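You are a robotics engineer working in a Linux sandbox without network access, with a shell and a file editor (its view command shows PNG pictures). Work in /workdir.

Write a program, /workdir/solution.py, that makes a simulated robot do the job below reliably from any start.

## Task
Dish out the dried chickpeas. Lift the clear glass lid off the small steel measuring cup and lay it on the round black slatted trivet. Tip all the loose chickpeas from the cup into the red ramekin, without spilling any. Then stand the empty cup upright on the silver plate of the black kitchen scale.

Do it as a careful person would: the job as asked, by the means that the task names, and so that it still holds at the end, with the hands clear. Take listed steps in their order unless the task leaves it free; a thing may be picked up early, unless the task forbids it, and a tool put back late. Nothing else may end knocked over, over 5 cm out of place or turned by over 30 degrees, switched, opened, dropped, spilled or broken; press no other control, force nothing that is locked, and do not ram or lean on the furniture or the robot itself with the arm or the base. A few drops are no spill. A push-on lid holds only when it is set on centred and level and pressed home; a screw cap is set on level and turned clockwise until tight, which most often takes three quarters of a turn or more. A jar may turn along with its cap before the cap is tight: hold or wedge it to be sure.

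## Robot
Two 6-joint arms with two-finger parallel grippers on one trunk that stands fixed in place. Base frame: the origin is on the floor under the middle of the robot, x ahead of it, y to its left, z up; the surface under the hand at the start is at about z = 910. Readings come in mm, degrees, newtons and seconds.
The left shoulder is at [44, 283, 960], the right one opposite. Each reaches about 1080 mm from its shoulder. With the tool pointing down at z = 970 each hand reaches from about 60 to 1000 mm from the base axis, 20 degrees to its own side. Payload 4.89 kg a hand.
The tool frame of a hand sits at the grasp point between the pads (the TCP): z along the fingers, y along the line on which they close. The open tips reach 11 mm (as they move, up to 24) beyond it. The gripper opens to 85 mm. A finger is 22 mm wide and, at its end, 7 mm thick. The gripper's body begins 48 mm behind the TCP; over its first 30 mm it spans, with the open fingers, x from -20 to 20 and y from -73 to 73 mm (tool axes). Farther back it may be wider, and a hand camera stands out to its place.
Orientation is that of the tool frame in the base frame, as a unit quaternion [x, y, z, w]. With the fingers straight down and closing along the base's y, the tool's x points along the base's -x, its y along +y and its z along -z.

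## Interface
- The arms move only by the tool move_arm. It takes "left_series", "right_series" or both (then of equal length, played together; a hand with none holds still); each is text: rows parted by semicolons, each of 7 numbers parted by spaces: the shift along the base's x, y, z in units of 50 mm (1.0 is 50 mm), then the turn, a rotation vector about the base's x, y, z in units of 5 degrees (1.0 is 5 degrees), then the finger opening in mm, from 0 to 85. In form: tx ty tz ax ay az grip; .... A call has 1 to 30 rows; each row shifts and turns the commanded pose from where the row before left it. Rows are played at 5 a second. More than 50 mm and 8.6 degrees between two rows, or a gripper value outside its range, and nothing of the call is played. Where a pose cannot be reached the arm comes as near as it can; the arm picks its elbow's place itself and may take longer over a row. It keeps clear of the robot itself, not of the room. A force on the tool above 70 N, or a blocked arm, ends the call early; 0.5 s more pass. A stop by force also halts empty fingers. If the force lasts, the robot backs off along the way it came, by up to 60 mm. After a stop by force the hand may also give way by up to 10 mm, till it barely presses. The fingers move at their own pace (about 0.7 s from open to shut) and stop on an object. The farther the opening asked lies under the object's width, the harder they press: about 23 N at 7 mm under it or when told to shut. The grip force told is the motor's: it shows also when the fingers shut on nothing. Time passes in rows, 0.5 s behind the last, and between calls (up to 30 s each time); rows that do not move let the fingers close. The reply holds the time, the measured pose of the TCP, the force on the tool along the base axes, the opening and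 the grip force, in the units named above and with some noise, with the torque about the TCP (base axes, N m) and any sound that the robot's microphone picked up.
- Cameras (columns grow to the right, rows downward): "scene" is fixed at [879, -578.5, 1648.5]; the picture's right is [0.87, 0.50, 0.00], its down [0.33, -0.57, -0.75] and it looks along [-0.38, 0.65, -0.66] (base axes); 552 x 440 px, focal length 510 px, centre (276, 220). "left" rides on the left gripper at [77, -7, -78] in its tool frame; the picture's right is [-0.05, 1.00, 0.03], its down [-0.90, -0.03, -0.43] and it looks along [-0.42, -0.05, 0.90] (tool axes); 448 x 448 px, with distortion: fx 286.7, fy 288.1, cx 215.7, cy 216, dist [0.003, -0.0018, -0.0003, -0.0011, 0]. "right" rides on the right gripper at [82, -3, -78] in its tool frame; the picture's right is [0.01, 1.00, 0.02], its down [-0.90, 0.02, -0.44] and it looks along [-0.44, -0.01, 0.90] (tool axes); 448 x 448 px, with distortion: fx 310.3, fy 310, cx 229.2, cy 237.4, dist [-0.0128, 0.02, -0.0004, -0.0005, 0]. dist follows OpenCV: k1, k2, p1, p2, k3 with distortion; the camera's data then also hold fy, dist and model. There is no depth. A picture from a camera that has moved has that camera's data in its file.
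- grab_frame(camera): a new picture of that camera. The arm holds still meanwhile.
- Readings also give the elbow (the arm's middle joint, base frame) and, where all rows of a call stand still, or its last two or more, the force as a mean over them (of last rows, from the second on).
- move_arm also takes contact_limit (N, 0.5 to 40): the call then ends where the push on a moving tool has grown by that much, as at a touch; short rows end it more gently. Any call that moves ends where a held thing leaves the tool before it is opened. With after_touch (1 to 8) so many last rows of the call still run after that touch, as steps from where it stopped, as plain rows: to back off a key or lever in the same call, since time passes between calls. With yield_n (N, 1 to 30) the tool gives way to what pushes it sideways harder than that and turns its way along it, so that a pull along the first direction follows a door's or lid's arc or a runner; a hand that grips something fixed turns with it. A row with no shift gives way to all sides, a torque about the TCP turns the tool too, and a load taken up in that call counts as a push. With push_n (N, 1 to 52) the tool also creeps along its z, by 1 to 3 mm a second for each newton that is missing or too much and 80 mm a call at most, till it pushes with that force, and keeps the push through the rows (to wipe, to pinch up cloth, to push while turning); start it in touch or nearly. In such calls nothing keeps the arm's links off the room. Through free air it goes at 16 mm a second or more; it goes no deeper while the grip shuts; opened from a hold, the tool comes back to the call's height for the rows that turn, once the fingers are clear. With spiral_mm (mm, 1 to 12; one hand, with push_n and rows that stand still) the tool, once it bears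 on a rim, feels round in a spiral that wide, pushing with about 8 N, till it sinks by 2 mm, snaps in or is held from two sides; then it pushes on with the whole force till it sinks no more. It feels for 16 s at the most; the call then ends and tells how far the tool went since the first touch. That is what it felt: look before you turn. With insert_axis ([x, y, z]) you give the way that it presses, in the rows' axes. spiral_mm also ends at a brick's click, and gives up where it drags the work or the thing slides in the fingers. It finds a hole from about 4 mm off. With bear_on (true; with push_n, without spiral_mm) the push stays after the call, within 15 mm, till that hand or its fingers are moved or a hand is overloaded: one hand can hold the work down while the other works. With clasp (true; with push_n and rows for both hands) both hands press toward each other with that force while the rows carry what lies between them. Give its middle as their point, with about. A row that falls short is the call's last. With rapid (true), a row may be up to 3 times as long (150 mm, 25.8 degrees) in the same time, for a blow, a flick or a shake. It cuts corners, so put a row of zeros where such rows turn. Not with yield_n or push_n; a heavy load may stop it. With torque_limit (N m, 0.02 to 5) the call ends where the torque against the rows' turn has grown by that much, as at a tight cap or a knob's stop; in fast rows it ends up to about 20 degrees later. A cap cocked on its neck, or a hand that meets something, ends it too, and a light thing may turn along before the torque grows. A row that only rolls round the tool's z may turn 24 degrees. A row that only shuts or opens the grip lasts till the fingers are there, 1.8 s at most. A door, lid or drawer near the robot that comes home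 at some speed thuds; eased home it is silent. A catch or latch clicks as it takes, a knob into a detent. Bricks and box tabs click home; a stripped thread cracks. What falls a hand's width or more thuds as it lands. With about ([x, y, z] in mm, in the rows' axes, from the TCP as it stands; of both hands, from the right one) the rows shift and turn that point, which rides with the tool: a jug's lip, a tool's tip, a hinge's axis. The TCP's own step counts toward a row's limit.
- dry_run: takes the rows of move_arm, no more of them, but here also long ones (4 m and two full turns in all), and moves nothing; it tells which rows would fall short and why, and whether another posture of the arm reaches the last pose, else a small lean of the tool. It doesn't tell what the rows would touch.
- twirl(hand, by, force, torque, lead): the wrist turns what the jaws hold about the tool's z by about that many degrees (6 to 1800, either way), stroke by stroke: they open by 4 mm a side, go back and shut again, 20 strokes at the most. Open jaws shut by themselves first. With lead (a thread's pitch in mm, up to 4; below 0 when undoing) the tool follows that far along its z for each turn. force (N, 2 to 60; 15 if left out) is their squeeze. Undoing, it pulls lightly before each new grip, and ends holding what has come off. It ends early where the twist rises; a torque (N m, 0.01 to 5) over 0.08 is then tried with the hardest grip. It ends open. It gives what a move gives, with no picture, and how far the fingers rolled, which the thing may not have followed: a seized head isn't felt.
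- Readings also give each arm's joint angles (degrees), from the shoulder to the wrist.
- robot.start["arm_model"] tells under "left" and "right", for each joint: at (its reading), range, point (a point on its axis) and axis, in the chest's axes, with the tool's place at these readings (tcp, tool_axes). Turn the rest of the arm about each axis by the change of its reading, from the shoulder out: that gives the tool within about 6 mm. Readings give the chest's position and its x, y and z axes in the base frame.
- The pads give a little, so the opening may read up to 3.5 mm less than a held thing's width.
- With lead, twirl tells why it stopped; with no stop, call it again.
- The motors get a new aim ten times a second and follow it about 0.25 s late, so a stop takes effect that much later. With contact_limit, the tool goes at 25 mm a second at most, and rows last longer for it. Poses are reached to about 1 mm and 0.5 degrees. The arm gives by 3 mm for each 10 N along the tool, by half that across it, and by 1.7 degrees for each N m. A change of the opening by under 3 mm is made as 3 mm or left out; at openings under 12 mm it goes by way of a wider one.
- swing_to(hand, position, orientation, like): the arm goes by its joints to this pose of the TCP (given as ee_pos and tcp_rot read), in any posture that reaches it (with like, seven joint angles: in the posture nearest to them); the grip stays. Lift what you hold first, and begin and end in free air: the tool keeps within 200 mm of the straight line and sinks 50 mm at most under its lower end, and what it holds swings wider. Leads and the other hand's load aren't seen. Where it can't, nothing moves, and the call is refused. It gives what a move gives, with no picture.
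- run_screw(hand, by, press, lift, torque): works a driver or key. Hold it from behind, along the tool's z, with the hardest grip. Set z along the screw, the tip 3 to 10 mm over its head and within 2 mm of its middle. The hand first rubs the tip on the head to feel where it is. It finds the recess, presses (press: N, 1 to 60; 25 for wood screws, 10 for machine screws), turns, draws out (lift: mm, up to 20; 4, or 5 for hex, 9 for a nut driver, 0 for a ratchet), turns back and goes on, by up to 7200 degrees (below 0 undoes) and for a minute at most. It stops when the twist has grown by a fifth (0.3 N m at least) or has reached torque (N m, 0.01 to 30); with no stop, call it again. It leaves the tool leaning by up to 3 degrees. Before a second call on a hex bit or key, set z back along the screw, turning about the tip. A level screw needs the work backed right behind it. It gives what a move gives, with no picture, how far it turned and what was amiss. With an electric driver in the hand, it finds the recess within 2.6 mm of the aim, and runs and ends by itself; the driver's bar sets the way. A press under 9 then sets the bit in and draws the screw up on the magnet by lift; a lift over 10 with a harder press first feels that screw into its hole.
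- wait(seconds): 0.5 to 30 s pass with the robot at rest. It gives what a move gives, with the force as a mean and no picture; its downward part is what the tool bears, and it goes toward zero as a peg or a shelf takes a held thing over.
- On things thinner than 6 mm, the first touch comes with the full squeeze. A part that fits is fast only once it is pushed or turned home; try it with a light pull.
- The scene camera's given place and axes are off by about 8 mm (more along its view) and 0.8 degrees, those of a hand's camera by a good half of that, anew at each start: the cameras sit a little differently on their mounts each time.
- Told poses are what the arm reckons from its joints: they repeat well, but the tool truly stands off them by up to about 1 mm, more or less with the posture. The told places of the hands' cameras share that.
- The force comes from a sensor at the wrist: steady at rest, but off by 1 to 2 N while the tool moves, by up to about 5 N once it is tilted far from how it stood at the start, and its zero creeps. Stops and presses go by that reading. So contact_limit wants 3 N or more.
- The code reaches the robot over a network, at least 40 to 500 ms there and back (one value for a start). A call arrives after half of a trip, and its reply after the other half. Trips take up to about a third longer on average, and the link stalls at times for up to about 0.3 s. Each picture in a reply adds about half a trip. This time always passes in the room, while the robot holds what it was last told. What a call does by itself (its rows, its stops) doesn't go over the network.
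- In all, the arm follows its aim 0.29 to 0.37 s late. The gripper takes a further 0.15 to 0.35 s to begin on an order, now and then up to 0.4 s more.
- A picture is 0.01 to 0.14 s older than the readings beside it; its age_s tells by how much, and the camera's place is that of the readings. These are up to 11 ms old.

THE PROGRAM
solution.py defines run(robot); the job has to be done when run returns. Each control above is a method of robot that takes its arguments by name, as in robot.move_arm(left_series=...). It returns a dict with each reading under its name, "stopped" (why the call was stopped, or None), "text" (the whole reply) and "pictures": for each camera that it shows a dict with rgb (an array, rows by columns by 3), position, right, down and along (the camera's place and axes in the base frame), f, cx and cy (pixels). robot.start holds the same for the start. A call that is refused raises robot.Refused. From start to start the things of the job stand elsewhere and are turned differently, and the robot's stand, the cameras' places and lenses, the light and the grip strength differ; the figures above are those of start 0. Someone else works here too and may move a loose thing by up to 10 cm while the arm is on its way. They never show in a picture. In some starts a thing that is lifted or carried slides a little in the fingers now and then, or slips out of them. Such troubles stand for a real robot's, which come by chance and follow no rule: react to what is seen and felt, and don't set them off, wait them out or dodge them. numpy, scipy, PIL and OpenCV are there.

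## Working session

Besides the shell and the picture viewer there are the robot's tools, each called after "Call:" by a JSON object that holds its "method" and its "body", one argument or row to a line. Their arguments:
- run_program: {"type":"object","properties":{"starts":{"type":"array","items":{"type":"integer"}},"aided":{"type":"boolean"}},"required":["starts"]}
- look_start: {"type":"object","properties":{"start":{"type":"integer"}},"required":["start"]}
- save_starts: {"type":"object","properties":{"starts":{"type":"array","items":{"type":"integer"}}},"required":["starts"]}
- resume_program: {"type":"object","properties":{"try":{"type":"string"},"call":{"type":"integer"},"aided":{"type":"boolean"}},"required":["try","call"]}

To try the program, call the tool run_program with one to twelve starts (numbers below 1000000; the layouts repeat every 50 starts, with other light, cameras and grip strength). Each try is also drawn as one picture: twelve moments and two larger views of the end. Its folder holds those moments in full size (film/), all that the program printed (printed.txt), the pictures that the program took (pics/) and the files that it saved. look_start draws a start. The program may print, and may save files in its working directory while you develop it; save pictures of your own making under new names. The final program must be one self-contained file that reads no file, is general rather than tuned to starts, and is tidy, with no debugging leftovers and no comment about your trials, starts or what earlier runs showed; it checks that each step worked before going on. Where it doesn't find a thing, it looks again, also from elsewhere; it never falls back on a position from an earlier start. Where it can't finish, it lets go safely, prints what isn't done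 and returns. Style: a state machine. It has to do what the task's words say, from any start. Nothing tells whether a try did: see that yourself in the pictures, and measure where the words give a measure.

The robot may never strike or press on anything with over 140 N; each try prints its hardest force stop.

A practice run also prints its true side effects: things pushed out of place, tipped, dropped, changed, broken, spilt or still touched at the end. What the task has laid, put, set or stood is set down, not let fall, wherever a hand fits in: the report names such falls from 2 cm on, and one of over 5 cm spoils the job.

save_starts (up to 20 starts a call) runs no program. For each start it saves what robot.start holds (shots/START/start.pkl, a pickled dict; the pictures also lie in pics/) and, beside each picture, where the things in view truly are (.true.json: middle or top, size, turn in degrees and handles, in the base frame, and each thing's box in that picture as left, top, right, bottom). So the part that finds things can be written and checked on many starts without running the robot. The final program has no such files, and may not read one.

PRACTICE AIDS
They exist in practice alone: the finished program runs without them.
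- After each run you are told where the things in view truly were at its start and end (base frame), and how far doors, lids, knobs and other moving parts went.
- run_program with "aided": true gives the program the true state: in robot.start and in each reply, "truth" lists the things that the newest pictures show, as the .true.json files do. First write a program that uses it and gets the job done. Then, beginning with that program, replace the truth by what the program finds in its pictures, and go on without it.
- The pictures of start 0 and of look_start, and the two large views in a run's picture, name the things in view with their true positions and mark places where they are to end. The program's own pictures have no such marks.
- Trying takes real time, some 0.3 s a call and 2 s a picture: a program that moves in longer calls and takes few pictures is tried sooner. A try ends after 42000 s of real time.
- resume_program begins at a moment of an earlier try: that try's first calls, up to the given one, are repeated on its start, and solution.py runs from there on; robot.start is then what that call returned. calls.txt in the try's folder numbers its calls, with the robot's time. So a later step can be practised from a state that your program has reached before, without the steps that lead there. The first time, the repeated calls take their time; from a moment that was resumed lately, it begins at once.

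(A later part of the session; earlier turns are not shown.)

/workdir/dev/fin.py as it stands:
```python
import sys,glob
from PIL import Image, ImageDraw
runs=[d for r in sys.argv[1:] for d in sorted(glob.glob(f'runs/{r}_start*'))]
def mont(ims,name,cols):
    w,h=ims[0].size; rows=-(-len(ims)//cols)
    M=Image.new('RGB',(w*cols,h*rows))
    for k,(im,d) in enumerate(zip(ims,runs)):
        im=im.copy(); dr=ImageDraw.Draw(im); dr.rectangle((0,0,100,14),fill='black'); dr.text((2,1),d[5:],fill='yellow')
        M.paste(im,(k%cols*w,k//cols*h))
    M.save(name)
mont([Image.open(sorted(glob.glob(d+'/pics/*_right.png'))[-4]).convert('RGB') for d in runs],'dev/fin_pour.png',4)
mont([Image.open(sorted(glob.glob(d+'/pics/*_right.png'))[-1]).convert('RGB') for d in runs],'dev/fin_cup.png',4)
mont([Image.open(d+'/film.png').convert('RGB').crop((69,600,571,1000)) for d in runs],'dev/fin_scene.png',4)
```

View /workdir/dev/retry.png

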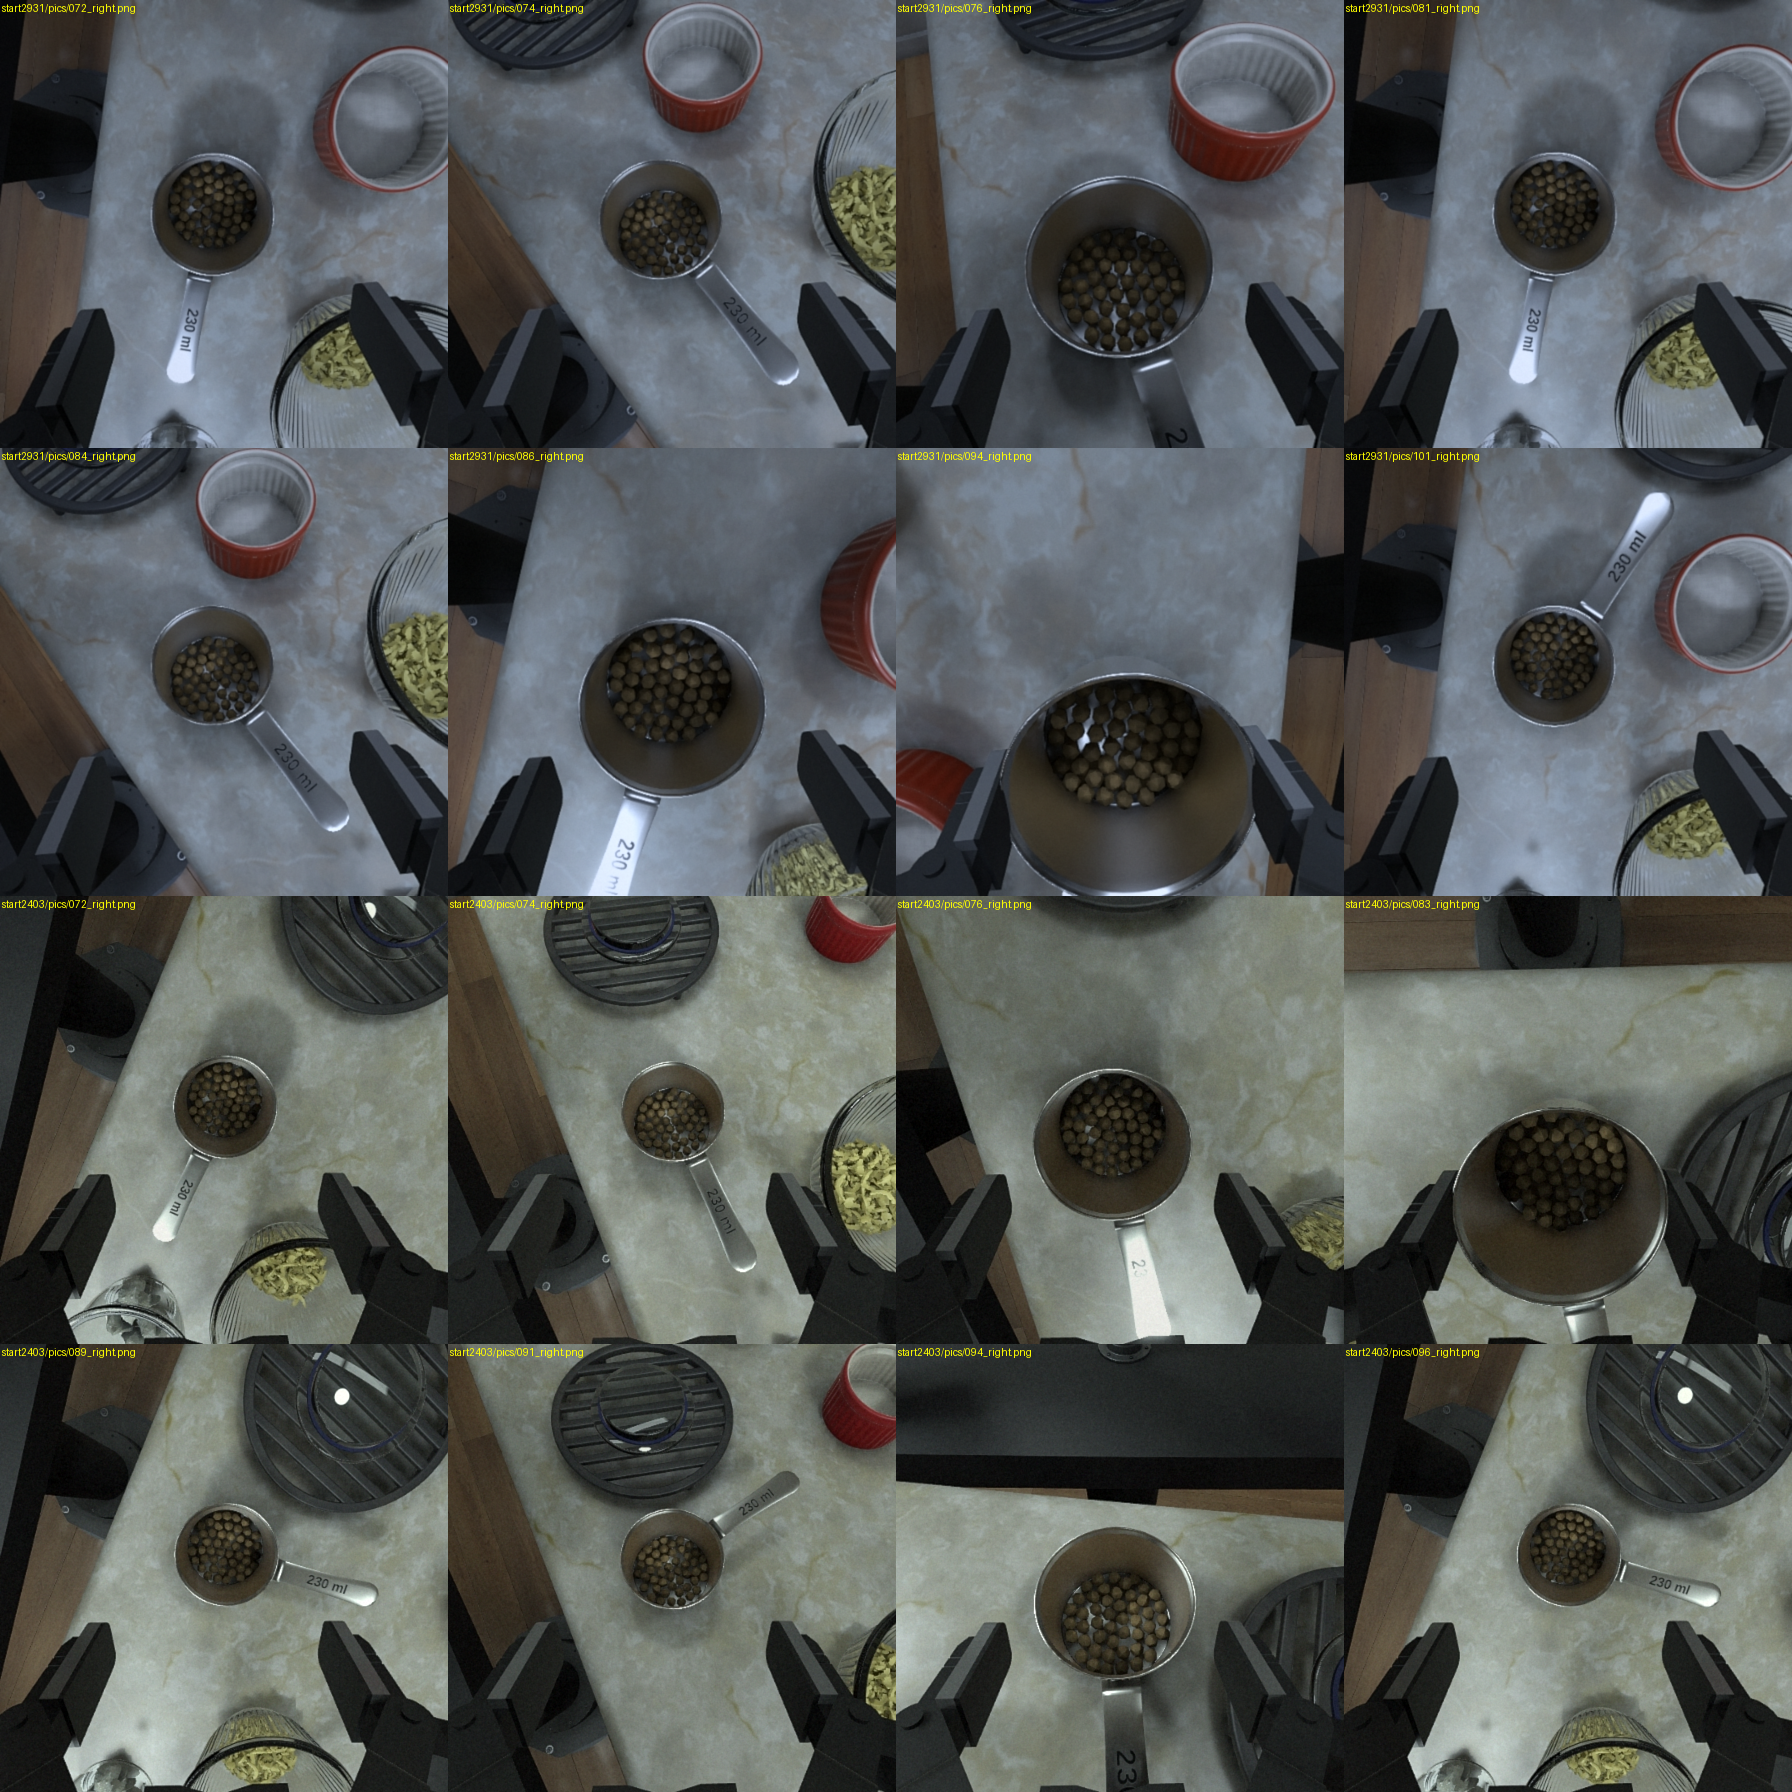

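Call:
{"method": "run_program", "body": {
  "starts": [4000,4151,4202,4354,4405,4557,4608,4759,4811,4962,5014,5165]
}}

```text
start 4000: the program ran to its end; ended at 227 s after 99 calls; force stops 0; side effects: none; picture: runs/033_start4000/film.png
truly, at the start (base frame, mm): glass jar lid middle [420.0, 16.0, 971.0], turned -86.0 degrees; trivet top [414.0, 167.0, 928.0], turned -171.0 degrees; measuring cup middle [423.0, -26.0, 936.0], turned -86.0 degrees; ramekin middle [676.0, 144.0, 933.0], turned 147.0 degrees; scale plate top [848.0, -45.0, 930.0], turned -87.0 degrees; hot plate dial middle [621.0, 360.0, 978.0], turned to 0.0 degrees (shut 0.0, open 165.0); coconut oil bowl middle [451.0, -223.0, 944.0], turned -86.0 degrees; trivet middle [414.0, 167.0, 919.0], turned -171.0 degrees; coconut oil lump middle [440.0, -211.0, 923.0]; coconut oil lump middle [437.0, -243.0, 921.0]; lavender bottle cap middle [466.0, -346.0, 971.0], turned -124.0 degrees; coconut oil lump middle [474.0, -231.0, 923.0]; ribbed glass bowl middle [554.0, -79.0, 955.0], turned -42.0 degrees; coconut oil lump middle [465.0, -247.0, 922.0]; shallow saucepan middle [702.0, 474.0, 1027.0], turned 134.0 degrees; pot holder middle [409.0, 457.0, 916.0], turned -87.0 degrees
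truly, at the end (base frame, mm): glass jar lid middle [415.0, 168.0, 937.0], turned -86.0 degrees; trivet top [414.0, 167.0, 928.0], turned -171.0 degrees; measuring cup middle [860.0, -84.0, 956.0], turned -72.0 degrees; ramekin middle [676.0, 144.0, 933.0], turned 147.0 degrees; scale plate top [848.0, -45.0, 930.0], turned -87.0 degrees; tea tree bottle cap middle [500.0, -391.0, 971.0], turned -70.0 degrees; lavender bottle cap middle [466.0, -346.0, 971.0], turned -124.0 degrees; pot holder middle [409.0, 457.0, 916.0], turned -87.0 degrees; teaspoon middle [397.0, -633.0, 917.0], turned 80.0 degrees; spoon middle [475.0, -611.0, 919.0], turned 73.0 degrees; tea tree oil bottle middle [500.0, -391.0, 942.0], turned -70.0 degrees; lavender oil bottle middle [466.0, -346.0, 942.0], turned -124.0 degrees; timer dial middle [575.0, -655.0, 958.0], turned to 0.0 degrees (shut 0.0, open 355.0)
truly, parts that move: hot plate dial turns from 0 (shut) to 165 (open) degrees: 0 at the start, 0 to 0 on the way, 0 at the end; scale tare button slides from 0 (shut) to 2 (open) mm: -0 at the start, -0 to -0 on the way, -0 at the end; scale power button slides from 0 (shut) to 2 (open) mm: -0 at the start, -0 to -0 on the way, -0 at the end; timer dial turns from 0 (shut) to 355 (open) degrees: 0 at the start, 0 to 0 on the way, 0 at the end; top island chest drawer slides from 0 (shut) to 475 (open) mm: 0 at the start, 0 to 0 on the way, 0 at the end
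The job is done.

start 4151: the program ran to its end; ended at 234 s after 100 calls; force stops 0; side effects: none; picture: runs/033_start4151/film.png
truly, at the start (base frame, mm): glass jar lid middle [449.0, -68.0, 973.0], turned -90.0 degrees; trivet top [435.0, 100.0, 931.0], turned -165.0 degrees; measuring cup middle [449.0, -111.0, 939.0], turned -90.0 degrees; ramekin middle [673.0, 66.0, 936.0], turned 104.0 degrees; scale plate top [861.0, -175.0, 932.0], turned -87.0 degrees; trivet middle [435.0, 100.0, 922.0], turned -165.0 degrees; coconut oil bowl middle [464.0, -309.0, 947.0], turned -90.0 degrees; lavender bottle cap middle [490.0, -400.0, 973.0], turned -77.0 degrees; coconut oil lump middle [453.0, -296.0, 925.0]; coconut oil lump middle [448.0, -328.0, 924.0]; coconut oil lump middle [486.0, -319.0, 925.0]; ribbed glass bowl middle [596.0, -197.0, 958.0], turned -58.0 degrees; coconut oil lump middle [476.0, -334.0, 924.0]; lavender oil bottle middle [490.0, -400.0, 944.0], turned -77.0 degrees; shea butter bowl middle [602.0, -374.0, 947.0], turned -80.0 degrees; shea butter lump middle [586.0, -357.0, 924.0]
truly, at the end (base frame, mm): glass jar lid middle [436.0, 100.0, 939.0], turned -90.0 degrees; trivet top [435.0, 100.0, 931.0], turned -165.0 degrees; measuring cup middle [862.0, -216.0, 958.0], turned -89.0 degrees; ramekin middle [673.0, 66.0, 936.0], turned 104.0 degrees; scale plate top [861.0, -175.0, 932.0], turned -87.0 degrees; lavender bottle cap middle [490.0, -400.0, 973.0], turned -77.0 degrees; tea tree bottle cap middle [550.0, -484.0, 973.0], turned -146.0 degrees; lavender oil bottle middle [490.0, -400.0, 944.0], turned -77.0 degrees; teaspoon middle [393.0, -703.0, 920.0], turned 79.0 degrees; tea tree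 oil bottle middle [550.0, -484.0, 944.0], turned -146.0 degrees; pot holder middle [472.0, 393.0, 919.0], turned -120.0 degrees; coconut oil bowl middle [464.0, -309.0, 947.0], turned -90.0 degrees; coconut oil lump middle [448.0, -328.0, 924.0]; coconut oil lump middle [476.0, -334.0, 924.0]; spoon middle [475.0, -707.0, 921.0], turned 53.0 degrees; coconut oil lump middle [486.0, -319.0, 925.0]
truly, parts that move: scale power button slides from 0 (shut) to 2 (open) mm: -0 at the start, -0 to -0 on the way, -0 at the end; scale tare button slides from 0 (shut) to 2 (open) mm: -0 at the start, -0 to -0 on the way, -0 at the end; hot plate dial turns from 0 (shut) to 165 (open) degrees: 0 at the start, 0 to 0 on the way, 0 at the end; top island chest drawer slides from 0 (shut) to 475 (open) mm: 0 at the start, 0 to 0 on the way, 0 at the end
The job is done.

start 4202: the program ran to its end; ended at 243 s after 111 calls; force stops 0; side effects: none; picture: runs/033_start4202/film.png
truly, at the start (base frame, mm): glass jar lid middle [489.0, -66.0, 965.0], turned -93.0 degrees; trivet top [523.0, 90.0, 922.0], turned -179.0 degrees; measuring cup middle [486.0, -108.0, 930.0], turned -93.0 degrees; ramekin middle [722.0, 57.0, 927.0], turned 83.0 degrees; scale plate top [927.0, -215.0, 924.0], turned -102.0 degrees; lavender bottle cap middle [530.0, -390.0, 965.0], turned -74.0 degrees; coconut oil bowl middle [491.0, -307.0, 939.0], turned -93.0 degrees; coconut oil lump middle [481.0, -294.0, 917.0]; tea tree bottle cap middle [530.0, -455.0, 965.0], turned -57.0 degrees; coconut oil lump middle [513.0, -318.0, 917.0]; coconut oil lump middle [474.0, -325.0, 915.0]; coconut oil lump middle [501.0, -333.0, 916.0]; lavender oil bottle middle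 [530.0, -390.0, 936.0], turned -74.0 degrees; trivet middle [523.0, 90.0, 913.0], turned -179.0 degrees; ribbed glass bowl middle [648.0, -212.0, 949.0], turned -106.0 degrees; shea butter bowl middle [625.0, -380.0, 939.0], turned -83.0 degrees
truly, at the end (base frame, mm): glass jar lid middle [523.0, 91.0, 931.0], turned -95.0 degrees; trivet top [523.0, 90.0, 922.0], turned -179.0 degrees; measuring cup middle [912.0, -254.0, 950.0], turned -111.0 degrees; ramekin middle [722.0, 57.0, 927.0], turned 83.0 degrees; scale plate top [927.0, -215.0, 924.0], turned -102.0 degrees; tea tree bottle cap middle [530.0, -455.0, 965.0], turned -57.0 degrees; lavender bottle cap middle [530.0, -390.0, 965.0], turned -74.0 degrees; tea tree oil bottle middle [530.0, -455.0, 936.0], turned -57.0 degrees; spoon middle [453.0, -697.0, 913.0], turned 71.0 degrees; teaspoon middle [397.0, -722.0, 911.0], turned 67.0 degrees; lavender oil bottle middle [530.0, -390.0, 936.0], turned -74.0 degrees; coconut oil bowl middle [491.0, -307.0, 939.0], turned -93.0 degrees; coconut oil lump middle [474.0, -325.0, 915.0]; coconut oil lump middle [501.0, -333.0, 916.0]
truly, parts that move: scale power button slides from 0 (shut) to 2 (open) mm: -0 at the start, -0 to -0 on the way, -0 at the end; hot plate dial turns from 0 (shut) to 165 (open) degrees: 0 at the start, 0 to 0 on the way, 0 at the end; scale tare button slides from 0 (shut) to 2 (open) mm: -0 at the start, -0 to -0 on the way, -0 at the end; top island chest drawer slides from 0 (shut) to 475 (open) mm: 0 at the start, 0 to 0 on the way, 0 at the end
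take_lid: the lid slipped out of the fingers
The job is done.

start 4354: the program ran to its end; ended at 241 s after 99 calls; force stops 0; side effects: none; picture: runs/033_start4354/film.png
truly, at the start (base frame, mm): glass jar lid middle [441.0, -33.0, 975.0], turned -86.0 degrees; trivet top [464.0, 211.0, 932.0], turned -91.0 degrees; measuring cup middle [444.0, -75.0, 940.0], turned -86.0 degrees; ramekin middle [623.0, 103.0, 937.0], turned 120.0 degrees; scale plate top [875.0, -89.0, 934.0], turned -75.0 degrees; coconut oil bowl middle [472.0, -272.0, 948.0], turned -86.0 degrees; coconut oil lump middle [461.0, -260.0, 927.0]; coconut oil lump middle [457.0, -292.0, 925.0]; ribbed glass bowl middle [610.0, -173.0, 959.0], turned -97.0 degrees; coconut oil lump middle [495.0, -280.0, 927.0]; trivet middle [464.0, 211.0, 923.0], turned -91.0 degrees; coconut oil lump middle [485.0, -297.0, 926.0]; lavender bottle cap middle [484.0, -371.0, 975.0], turned -27.0 degrees; tea tree bottle cap middle [535.0, -384.0, 975.0], turned -84.0 degrees; lavender oil bottle middle [484.0, -371.0, 946.0], turned -27.0 degrees; shea butter lump middle [597.0, -312.0, 925.0]
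truly, at the end (base frame, mm): glass jar lid middle [465.0, 211.0, 941.0], turned -86.0 degrees; trivet top [464.0, 211.0, 932.0], turned -91.0 degrees; measuring cup middle [868.0, -130.0, 960.0], turned -99.0 degrees; ramekin middle [623.0, 103.0, 937.0], turned 120.0 degrees; scale plate top [875.0, -89.0, 934.0], turned -75.0 degrees; lavender bottle cap middle [484.0, -371.0, 975.0], turned -27.0 degrees; pot holder middle [442.0, 448.0, 920.0], turned -135.0 degrees; tea tree bottle cap middle [535.0, -384.0, 975.0], turned -84.0 degrees; lavender oil bottle middle [484.0, -371.0, 946.0], turned -27.0 degrees; teaspoon middle [429.0, -695.0, 921.0], turned 74.0 degrees; spoon middle [499.0, -634.0, 923.0], turned 77.0 degrees; tea tree oil bottle middle [535.0, -384.0, 946.0], turned -84.0 degrees; coconut oil bowl middle [472.0, -272.0, 948.0], turned -86.0 degrees; coconut oil lump middle [457.0, -292.0, 925.0]
truly, parts that move: scale power button slides from 0 (shut) to 2 (open) mm: -0 at the start, -0 to -0 on the way, -0 at the end; scale tare button slides from 0 (shut) to 2 (open) mm: -0 at the start, -0 to -0 on the way, -0 at the end; hot plate dial turns from 0 (shut) to 165 (open) degrees: 0 at the start, 0 to 0 on the way, 0 at the end; top island chest drawer slides from 0 (shut) to 475 (open) mm: 0 at the start, 0 to 0 on the way, 0 at the end
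The job is done.

start 4405: the program ran to its end; ended at 233 s after 108 calls; force stops 0; side effects: none; picture: runs/033_start4405/film.png
truly, at the start (base frame, mm): glass jar lid middle [478.0, -22.0, 962.0], turned -83.0 degrees; trivet top [459.0, 196.0, 920.0], turned -75.0 degrees; measuring cup middle [483.0, -64.0, 928.0], turned -83.0 degrees; ramekin middle [822.0, 158.0, 925.0], turned 34.0 degrees; scale plate top [915.0, -56.0, 921.0], turned -78.0 degrees; coconut oil bowl middle [521.0, -259.0, 936.0], turned -83.0 degrees; trivet middle [459.0, 196.0, 911.0], turned -75.0 degrees; coconut oil lump middle [509.0, -248.0, 915.0]; coconut oil lump middle [508.0, -280.0, 913.0]; ribbed glass bowl middle [639.0, -140.0, 947.0], turned -101.0 degrees; lavender bottle cap middle [567.0, -341.0, 962.0], turned -84.0 degrees; coconut oil lump middle [545.0, -266.0, 914.0]; coconut oil lump middle [536.0, -283.0, 913.0]
truly, at the end (base frame, mm): glass jar lid middle [460.0, 197.0, 928.0], turned -24.0 degrees; trivet top [459.0, 196.0, 920.0], turned -75.0 degrees; measuring cup middle [907.0, -92.0, 947.0], turned -103.0 degrees; ramekin middle [822.0, 158.0, 925.0], turned 34.0 degrees; scale plate top [915.0, -56.0, 921.0], turned -78.0 degrees; pot holder middle [433.0, 452.0, 908.0], turned -75.0 degrees; tea tree bottle cap middle [579.0, -394.0, 962.0], turned -94.0 degrees; lavender bottle cap middle [567.0, -341.0, 962.0], turned -84.0 degrees; teaspoon middle [501.0, -684.0, 909.0], turned 77.0 degrees
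truly, parts that move: scale power button slides from 0 (shut) to 2 (open) mm: -0 at the start, -0 to -0 on the way, -0 at the end; scale tare button slides from 0 (shut) to 2 (open) mm: -0 at the start, -0 to -0 on the way, -0 at the end; hot plate dial turns from 0 (shut) to 165 (open) degrees: 0 at the start, 0 to 0 on the way, 0 at the end
take_lid: the lid slipped out of the fingers
The job is done.

start 4557: the program ran to its end; ended at 220 s after 99 calls; force stops 0; side effects: none; picture: runs/033_start4557/film.png
truly, at the start (base frame, mm): glass jar lid middle [421.0, -41.0, 976.0], turned -94.0 degrees; trivet top [443.0, 114.0, 933.0], turned -90.0 degrees; measuring cup middle [418.0, -83.0, 941.0], turned -94.0 degrees; ramekin middle [647.0, 32.0, 938.0], turned 81.0 degrees; scale plate top [824.0, -172.0, 935.0], turned -85.0 degrees; trivet middle [443.0, 114.0, 924.0], turned -90.0 degrees; coconut oil bowl middle [419.0, -281.0, 950.0], turned -94.0 degrees; ribbed glass bowl middle [550.0, -197.0, 960.0], turned -56.0 degrees; coconut oil lump middle [409.0, -268.0, 928.0]; lavender bottle cap middle [422.0, -375.0, 976.0], turned -96.0 degrees; coconut oil lump middle [402.0, -300.0, 926.0]; coconut oil lump middle [441.0, -293.0, 928.0]; coconut oil lump middle [429.0, -308.0, 927.0]; lavender oil bottle middle [422.0, -375.0, 947.0], turned -96.0 degrees; tea tree bottle cap middle [459.0, -422.0, 976.0], turned -81.0 degrees; shea butter bowl middle [552.0, -356.0, 950.0], turned -84.0 degrees
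truly, at the end (base frame, mm): glass jar lid middle [444.0, 114.0, 942.0], turned -94.0 degrees; trivet top [443.0, 114.0, 933.0], turned -90.0 degrees; measuring cup middle [818.0, -213.0, 961.0], turned -97.0 degrees; ramekin middle [647.0, 32.0, 938.0], turned 81.0 degrees; tea tree bottle cap middle [459.0, -422.0, 976.0], turned -81.0 degrees; lavender bottle cap middle [422.0, -375.0, 976.0], turned -96.0 degrees; tea tree oil bottle middle [459.0, -422.0, 947.0], turned -81.0 degrees; lavender oil bottle middle [422.0, -375.0, 947.0], turned -96.0 degrees; teaspoon middle [320.0, -665.0, 922.0], turned 63.0 degrees; spoon middle [370.0, -679.0, 924.0], turned 56.0 degrees; pot holder middle [485.0, 417.0, 921.0], turned -102.0 degrees; timer dial middle [482.0, -727.0, 963.0], turned to 0.0 degrees (shut 0.0, open 355.0); lotion jar lid middle [559.0, -653.0, 962.0], turned -145.0 degrees; coconut oil bowl middle [419.0, -281.0, 950.0], turned -94.0 degrees; coconut oil lump middle [429.0, -308.0, 927.0]; coconut oil lump middle [402.0, -300.0, 926.0]
truly, parts that move: scale power button slides from 0 (shut) to 2 (open) mm: -0 at the start, -0 to -0 on the way, -0 at the end; scale tare button slides from 0 (shut) to 2 (open) mm: -0 at the start, -0 to -0 on the way, -0 at the end; hot plate dial turns from 0 (shut) to 165 (open) degrees: 0 at the start, 0 to 0 on the way, 0 at the end; timer dial turns from 0 (shut) to 355 (open) degrees: 0 at the start, 0 to 0 on the way, 0 at the end; top island chest drawer slides from 0 (shut) to 475 (open) mm: 0 at the start, 0 to 0 on the way, 0 at the end
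The job is done.

start 4608: the program ran to its end; ended at 223 s after 97 calls; force stops 0; side effects: none; picture: runs/033_start4608/film.png
truly, at the start (base frame, mm): glass jar lid middle [422.0, -34.0, 968.0], turned -84.0 degrees; trivet top [400.0, 160.0, 925.0], turned -177.0 degrees; measuring cup middle [426.0, -76.0, 933.0], turned -84.0 degrees; ramekin middle [581.0, 88.0, 930.0], turned 42.0 degrees; scale plate top [846.0, -63.0, 927.0], turned -74.0 degrees; trivet middle [400.0, 160.0, 916.0], turned -177.0 degrees; coconut oil bowl middle [463.0, -271.0, 942.0], turned -84.0 degrees; coconut oil lump middle [451.0, -260.0, 920.0]; ribbed glass bowl middle [599.0, -158.0, 952.0], turned -59.0 degrees; coconut oil lump middle [449.0, -292.0, 918.0]; lavender bottle cap middle [515.0, -347.0, 968.0], turned -65.0 degrees; coconut oil lump middle [486.0, -279.0, 920.0]; coconut oil lump middle [477.0, -295.0, 919.0]; tea tree bottle cap middle [493.0, -393.0, 968.0], turned -126.0 degrees
truly, at the end (base frame, mm): glass jar lid middle [403.0, 160.0, 934.0], turned -83.0 degrees; trivet top [400.0, 160.0, 925.0], turned -177.0 degrees; measuring cup middle [834.0, -24.0, 953.0], turned 107.0 degrees; ramekin middle [581.0, 88.0, 930.0], turned 42.0 degrees; scale plate top [846.0, -63.0, 927.0], turned -74.0 degrees; tea tree bottle cap middle [493.0, -393.0, 968.0], turned -126.0 degrees; pot holder middle [401.0, 443.0, 913.0], turned -61.0 degrees; lavender bottle cap middle [515.0, -347.0, 968.0], turned -65.0 degrees; tea tree oil bottle middle [493.0, -393.0, 939.0], turned -126.0 degrees; teaspoon middle [439.0, -696.0, 914.0], turned 76.0 degrees; spoon middle [514.0, -629.0, 916.0], turned 61.0 degrees; lavender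 oil bottle middle [515.0, -347.0, 939.0], turned -65.0 degrees; coconut oil bowl middle [463.0, -271.0, 942.0], turned -84.0 degrees; coconut oil lump middle [449.0, -292.0, 918.0]
truly, parts that move: scale power button slides from 0 (shut) to 2 (open) mm: -0 at the start, -0 to -0 on the way, -0 at the end; scale tare button slides from 0 (shut) to 2 (open) mm: -0 at the start, -0 to -0 on the way, -0 at the end; hot plate dial turns from 0 (shut) to 165 (open) degrees: 0 at the start, 0 to 0 on the way, 0 at the end; top island chest drawer slides from 0 (shut) to 475 (open) mm: 0 at the start, 0 to 0 on the way, 0 at the end
The job is done.

start 4759: the program ran to its end; ended at 247 s after 99 calls; force stops 0; side effects: none; picture: runs/033_start4759/film.png
truly, at the start (base frame, mm): glass jar lid middle [405.0, 12.0, 965.0], turned -87.0 degrees; trivet top [424.0, 234.0, 923.0], turned -121.0 degrees; measuring cup middle [407.0, -30.0, 931.0], turned -87.0 degrees; ramekin middle [635.0, 174.0, 928.0], turned 78.0 degrees; scale plate top [844.0, -73.0, 925.0], turned -85.0 degrees; hot plate dial middle [612.0, 353.0, 973.0], turned to 0.0 degrees (shut 0.0, open 165.0); trivet middle [424.0, 234.0, 914.0], turned -121.0 degrees; coconut oil bowl middle [432.0, -227.0, 939.0], turned -87.0 degrees; shallow saucepan middle [695.0, 465.0, 1022.0], turned 133.0 degrees; coconut oil lump middle [421.0, -215.0, 918.0]; lavender bottle cap middle [436.0, -338.0, 966.0], turned -36.0 degrees; electric hot plate middle [704.0, 407.0, 941.0], turned -87.0 degrees; coconut oil lump middle [417.0, -247.0, 916.0]; coconut oil lump middle [455.0, -236.0, 918.0]; coconut oil lump middle [445.0, -252.0, 917.0]; ribbed glass bowl middle [569.0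, -89.0, 950.0], turned -119.0 degrees
truly, at the end (base frame, mm): glass jar lid middle [424.0, 235.0, 931.0], turned -88.0 degrees; trivet top [424.0, 234.0, 923.0], turned -121.0 degrees; measuring cup middle [845.0, -114.0, 950.0], turned -88.0 degrees; ramekin middle [635.0, 174.0, 928.0], turned 78.0 degrees; scale plate top [844.0, -73.0, 925.0], turned -85.0 degrees; lavender bottle cap middle [436.0, -338.0, 966.0], turned -36.0 degrees; pot holder middle [420.0, 504.0, 911.0], turned -77.0 degrees; tea tree bottle cap middle [493.0, -360.0, 966.0], turned -79.0 degrees; spoon middle [449.0, -592.0, 914.0], turned 92.0 degrees; teaspoon middle [382.0, -650.0, 912.0], turned 73.0 degrees; lavender oil bottle middle [436.0, -338.0, 937.0], turned -36.0 degrees; timer dial middle [548.0, -662.0, 953.0], turned to 0.0 degrees (shut 0.0, open 355.0); tea tree oil bottle middle [493.0, -360.0, 937.0], turned -79.0 degrees; lotion jar lid middle [620.0, -579.0, 952.0], turned -78.0 degrees; kitchen timer middle [548.0, -662.0, 922.0], turned -102.0 degrees
truly, parts that move: hot plate dial turns from 0 (shut) to 165 (open) degrees: 0 at the start, 0 to 0 on the way, 0 at the end; scale tare button slides from 0 (shut) to 2 (open) mm: -0 at the start, -0 to -0 on the way, -0 at the end; scale power button slides from 0 (shut) to 2 (open) mm: -0 at the start, -0 to -0 on the way, -0 at the end; top island chest drawer slides from 0 (shut) to 475 (open) mm: 0 at the start, 0 to 0 on the way, 0 at the end; timer dial turns from 0 (shut) to 355 (open) degrees: 0 at the start, 0 to 0 on the way, 0 at the end
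The job is done.

start 4811: the program ran to its end; ended at 268 s after 99 calls; force stops 0; side effects: none; picture: runs/033_start4811/film.png
truly, at the start (base frame, mm): glass jar lid middle [453.0, 40.0, 975.0], turned -85.0 degrees; trivet top [460.0, 268.0, 932.0], turned -173.0 degrees; measuring cup middle [457.0, -2.0, 940.0], turned -85.0 degrees; ramekin middle [693.0, 168.0, 937.0], turned -136.0 degrees; scale plate top [873.0, -2.0, 934.0], turned -75.0 degrees; coconut oil bowl middle [487.0, -198.0, 949.0], turned -85.0 degrees; trivet middle [460.0, 268.0, 923.0], turned -173.0 degrees; coconut oil lump middle [476.0, -186.0, 927.0]; coconut oil lump middle [473.0, -219.0, 925.0]; lavender bottle cap middle [537.0, -275.0, 975.0], turned -67.0 degrees; coconut oil lump middle [511.0, -206.0, 927.0]; coconut oil lump middle [501.0, -223.0, 926.0]; ribbed glass bowl middle [636.0, -92.0, 959.0], turned -56.0 degrees; tea tree bottle cap middle [528.0, -331.0, 975.0], turned -104.0 degrees; lavender oil bottle middle [537.0, -275.0, 946.0], turned -67.0 degrees; hot plate dial middle [650.0, 387.0, 982.0], turned to 0.0 degrees (shut 0.0, open 165.0)
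truly, at the end (base frame, mm): glass jar lid middle [461.0, 267.0, 941.0], turned -85.0 degrees; trivet top [460.0, 268.0, 932.0], turned -173.0 degrees; measuring cup middle [869.0, -42.0, 960.0], turned -96.0 degrees; ramekin middle [693.0, 168.0, 937.0], turned -136.0 degrees; scale plate top [873.0, -2.0, 934.0], turned -75.0 degrees; pot holder middle [451.0, 564.0, 920.0], turned -115.0 degrees; teaspoon middle [450.0, -622.0, 921.0], turned 75.0 degrees; spoon middle [512.0, -561.0, 923.0], turned 84.0 degrees; tea tree bottle cap middle [528.0, -331.0, 975.0], turned -104.0 degrees; tea tree oil bottle middle [528.0, -331.0, 946.0], turned -104.0 degrees; timer dial middle [616.0, -629.0, 962.0], turned to 0.0 degrees (shut 0.0, open 355.0); lavender bottle cap middle [537.0, -275.0, 975.0], turned -67.0 degrees
truly, parts that move: hot plate dial turns from 0 (shut) to 165 (open) degrees: 0 at the start, 0 to 0 on the way, 0 at the end; scale power button slides from 0 (shut) to 2 (open) mm: -0 at the start, -0 to -0 on the way, -0 at the end; scale tare button slides from 0 (shut) to 2 (open) mm: -0 at the start, -0 to -0 on the way, -0 at the end; top island chest drawer slides from 0 (shut) to 475 (open) mm: 0 at the start, 0 to 0 on the way, 0 at the end; timer dial turns from 0 (shut) to 355 (open) degrees: 0 at the start, 0 to 0 on the way, 0 at the end
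The job is done.

start 4962: the program ran to its end; ended at 266 s after 118 calls; force stops 0; side effects: none; picture: runs/033_start4962/film.png
truly, at the start (base frame, mm): glass jar lid middle [417.0, -15.0, 970.0], turned -90.0 degrees; trivet top [461.0, 262.0, 927.0], turned -177.0 degrees; measuring cup middle [417.0, -57.0, 935.0], turned -90.0 degrees; ramekin middle [618.0, 147.0, 932.0], turned 91.0 degrees; scale plate top [856.0, -91.0, 929.0], turned -75.0 degrees; coconut oil bowl middle [432.0, -256.0, 944.0], turned -90.0 degrees; ribbed glass bowl middle [598.0, -152.0, 954.0], turned -79.0 degrees; coconut oil lump middle [422.0, -243.0, 922.0]; lavender bottle cap middle [476.0, -336.0, 970.0], turned -71.0 degrees; coconut oil lump middle [455.0, -265.0, 922.0]; coconut oil lump middle [417.0, -275.0, 920.0]; coconut oil lump middle [444.0, -281.0, 921.0]; lavender oil bottle middle [476.0, -336.0, 941.0], turned -71.0 degrees; shea butter bowl middle [571.0, -321.0, 944.0], turned -80.0 degrees; tea tree bottle cap middle [441.0, -394.0, 970.0], turned -142.0 degrees; shea butter lump middle [555.0, -304.0, 920.0]
truly, at the end (base frame, mm): glass jar lid middle [462.0, 263.0, 936.0], turned -135.0 degrees; trivet top [461.0, 262.0, 927.0], turned -177.0 degrees; measuring cup middle [839.0, -128.0, 955.0], turned -116.0 degrees; ramekin middle [618.0, 147.0, 932.0], turned 91.0 degrees; scale plate top [856.0, -91.0, 929.0], turned -75.0 degrees; tea tree bottle cap middle [441.0, -394.0, 970.0], turned -142.0 degrees; tea tree oil bottle middle [441.0, -394.0, 941.0], turned -142.0 degrees; lavender bottle cap middle [476.0, -336.0, 970.0], turned -71.0 degrees; pot holder middle [464.0, 497.0, 915.0], turned -90.0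 degrees; spoon middle [450.0, -641.0, 918.0], turned 92.0 degrees; teaspoon middle [362.0, -675.0, 916.0], turned 70.0 degrees; timer dial middle [527.0, -695.0, 957.0], turned to 0.0 degrees (shut 0.0, open 355.0); lavender oil bottle middle [476.0, -336.0, 941.0], turned -71.0 degrees; lotion jar lid middle [617.0, -574.0, 956.0], turned -70.0 degrees; kitchen timer middle [527.0, -695.0, 926.0], turned -105.0 degrees; coconut oil bowl middle [432.0, -256.0, 944.0], turned -90.0 degrees
truly, parts that move: scale power button slides from 0 (shut) to 2 (open) mm: -0 at the start, -0 to -0 on the way, -0 at the end; scale tare button slides from 0 (shut) to 2 (open) mm: -0 at the start, -0 to -0 on the way, -0 at the end; hot plate dial turns from 0 (shut) to 165 (open) degrees: 0 at the start, 0 to 0 on the way, 0 at the end; timer dial turns from 0 (shut) to 355 (open) degrees: 0 at the start, 0 to 0 on the way, 0 at the end
lay_lid: the lid slipped out of the fingers
The job is done.

start 5014: the program ran to its end; ended at 237 s after 110 calls; force stops 0; side effects: none; picture: runs/033_start5014/film.png
truly, at the start (base frame, mm): glass jar lid middle [463.0, -101.0, 964.0], turned -96.0 degrees; trivet top [522.0, 142.0, 921.0], turned -121.0 degrees; measuring cup middle [458.0, -143.0, 929.0], turned -96.0 degrees; ramekin middle [648.0, -76.0, 926.0], turned 91.0 degrees; scale plate top [903.0, -230.0, 923.0], turned -108.0 degrees; ribbed glass bowl middle [565.0, -250.0, 948.0], turned -120.0 degrees; coconut oil bowl middle [451.0, -341.0, 938.0], turned -96.0 degrees; lavender bottle cap middle [486.0, -426.0, 964.0], turned -78.0 degrees; tea tree bottle cap middle [451.0, -446.0, 964.0], turned -96.0 degrees; coconut oil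 lump middle [443.0, -328.0, 916.0]; coconut oil lump middle [473.0, -354.0, 916.0]; coconut oil lump middle [460.0, -368.0, 915.0]; coconut oil lump middle [434.0, -359.0, 914.0]; lavender oil bottle middle [486.0, -426.0, 935.0], turned -78.0 degrees; shea butter bowl middle [582.0, -421.0, 938.0], turned -86.0 degrees; tea tree oil bottle middle [451.0, -446.0, 935.0], turned -96.0 degrees
truly, at the end (base frame, mm): glass jar lid middle [524.0, 141.0, 930.0], turned -97.0 degrees; trivet top [522.0, 142.0, 921.0], turned -121.0 degrees; measuring cup middle [861.0, -224.0, 949.0], turned 172.0 degrees; ramekin middle [648.0, -76.0, 926.0], turned 91.0 degrees; scale plate top [903.0, -230.0, 923.0], turned -108.0 degrees; tea tree bottle cap middle [451.0, -446.0, 964.0], turned -96.0 degrees; lavender bottle cap middle [486.0, -426.0, 964.0], turned -78.0 degrees; tea tree oil bottle middle [451.0, -446.0, 935.0], turned -96.0 degrees; lavender oil bottle middle [486.0, -426.0, 935.0], turned -78.0 degrees; coconut oil bowl middle [451.0, -341.0, 938.0], turned -96.0 degrees; coconut oil lump middle [434.0, -359.0, 914.0]; coconut oil lump middle [460.0, -368.0, 915.0]; spoon middle [404.0, -732.0, 912.0], turned 75.0 degrees; coconut oil lump middle [473.0, -354.0, 916.0]; coconut oil lump middle [443.0, -328.0, 916.0]; teaspoon middle [335.0, -750.0, 910.0], turned 64.0 degrees
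truly, parts that move: scale power button slides from 0 (shut) to 2 (open) mm: -0 at the start, -0 to -0 on the way, -0 at the end; scale tare button slides from 0 (shut) to 2 (open) mm: -0 at the start, -0 to -0 on the way, -0 at the end; hot plate dial turns from 0 (shut) to 165 (open) degrees: 0 at the start, 0 to 0 on the way, 0 at the end; top island chest drawer slides from 0 (shut) to 475 (open) mm: 0 at the start, 0 to 0 on the way, 0 at the end
The job is done.

start 5165: the program ran to its end; ended at 232 s after 100 calls; force stops 0; side effects: none; picture: runs/033_start5165/film.png
truly, at the start (base frame, mm): glass jar lid middle [420.0, 36.0, 976.0], turned -87.0 degrees; trivet top [400.0, 272.0, 933.0], turned -21.0 degrees; measuring cup middle [422.0, -6.0, 941.0], turned -87.0 degrees; ramekin middle [639.0, 56.0, 938.0], turned -10.0 degrees; scale plate top [874.0, -26.0, 935.0], turned -76.0 degrees; lavender bottle cap middle [471.0, -299.0, 976.0], turned -85.0 degrees; tea tree bottle cap middle [506.0, -329.0, 976.0], turned -117.0 degrees; lavender oil bottle middle [471.0, -299.0, 947.0], turned -85.0 degrees; shea butter bowl middle [589.0, -262.0, 950.0], turned -77.0 degrees; tea tree oil bottle middle [506.0, -329.0, 947.0], turned -117.0 degrees; coconut oil bowl middle [447.0, -204.0, 950.0], turned -87.0 degrees; shea butter lump middle [575.0, -269.0, 929.0]; coconut oil lump middle [461.0, -228.0, 927.0]; shea butter lump middle [572.0, -246.0, 926.0]; coconut oil lump middle [471.0, -212.0, 928.0]; shea butter lump middle [608.0, -251.0, 930.0]
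truly, at the end (base frame, mm): glass jar lid middle [401.0, 273.0, 942.0], turned -87.0 degrees; trivet top [400.0, 272.0, 933.0], turned -21.0 degrees; measuring cup middle [863.0, -65.0, 961.0], turned -104.0 degrees; ramekin middle [639.0, 56.0, 938.0], turned -10.0 degrees; scale plate top [874.0, -26.0, 935.0], turned -76.0 degrees; pot holder middle [430.0, 533.0, 921.0], turned -94.0 degrees; teaspoon middle [404.0, -609.0, 922.0], turned 88.0 degrees; spoon middle [453.0, -560.0, 924.0], turned 88.0 degrees; tea tree bottle cap middle [506.0, -329.0, 976.0], turned -117.0 degrees; lavender bottle cap middle [471.0, -299.0, 976.0], turned -85.0 degrees; timer dial middle [564.0, -638.0, 963.0], turned to 0.0 degrees (shut 0.0, open 355.0); tea tree oil bottle middle [506.0, -329.0, 947.0], turned -117.0 degrees; lavender oil bottle middle [471.0, -299.0, 947.0], turned -85.0 degrees; kitchen timer middle [564.0, -638.0, 933.0], turned -102.0 degrees; trivet middle [400.0, 272.0, 924.0], turned -21.0 degrees; hot plate dial middle [627.0, 376.0, 983.0], turned to 0.0 degrees (shut 0.0, open 165.0)
truly, parts that move: scale tare button slides from 0 (shut) to 2 (open) mm: -0 at the start, -0 to -0 on the way, -0 at the end; scale power button slides from 0 (shut) to 2 (open) mm: -0 at the start, -0 to -0 on the way, -0 at the end; timer dial turns from 0 (shut) to 355 (open) degrees: 0 at the start, 0 to 0 on the way, 0 at the end; hot plate dial turns from 0 (shut) to 165 (open) degrees: 0 at the start, 0 to 0 on the way, 0 at the end; top island chest drawer slides from 0 (shut) to 475 (open) mm: 0 at the start, 0 to 0 on the way, 0 at the end
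The job is done.
```

```bash
cd /workdir && python dev/fin.py 033 && cp solution.py dev/final_v2.py && wc -l solution.py && grep -cE "DEBUG|open\(|truth" solution.py; for d in runs/032_* runs/033_*; do echo "$d: $(tr '\n' '|' < $d/printed.txt)"; done
```

```text
1198 solution.py
0
runs/032_start2040: The job is done.|
runs/032_start2119: The job is done.|
runs/032_start2234: The job is done.|
runs/032_start2346: The job is done.|
runs/032_start2403: take_cup: the cup is no longer where it was|The job is done.|
runs/032_start2510: lay_lid: the lid slipped out of the fingers|The job is done.|
runs/032_start2617: lay_lid: the lid slipped out of the fingers|The job is done.|
runs/032_start2724: The job is done.|
runs/032_start2828: The job is done.|
runs/032_start2931: take_cup: the fingers met something on their way round the cup|The job is done.|
runs/032_start3006: The job is done.|
runs/032_start3113: lay_lid: the lid slipped out of the fingers|pour: the cup slipped out of the fingers|The job is done.|
runs/033_start4000: The job is done.|
runs/033_start4151: The job is done.|
runs/033_start4202: take_lid: the lid slipped out of the fingers|The job is done.|
runs/033_start4354: The job is done.|
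runs/033_start4405: take_lid: the lid slipped out of the fingers|The job is done.|
runs/033_start4557: The job is done.|
runs/033_start4608: The job is done.|
runs/033_start4759: The job is done.|
runs/033_start4811: The job is done.|
runs/033_start4962: lay_lid: the lid slipped out of the fingers|The job is done.|
runs/033_start5014: The job is done.|
runs/033_start5165: The job is done.|
```

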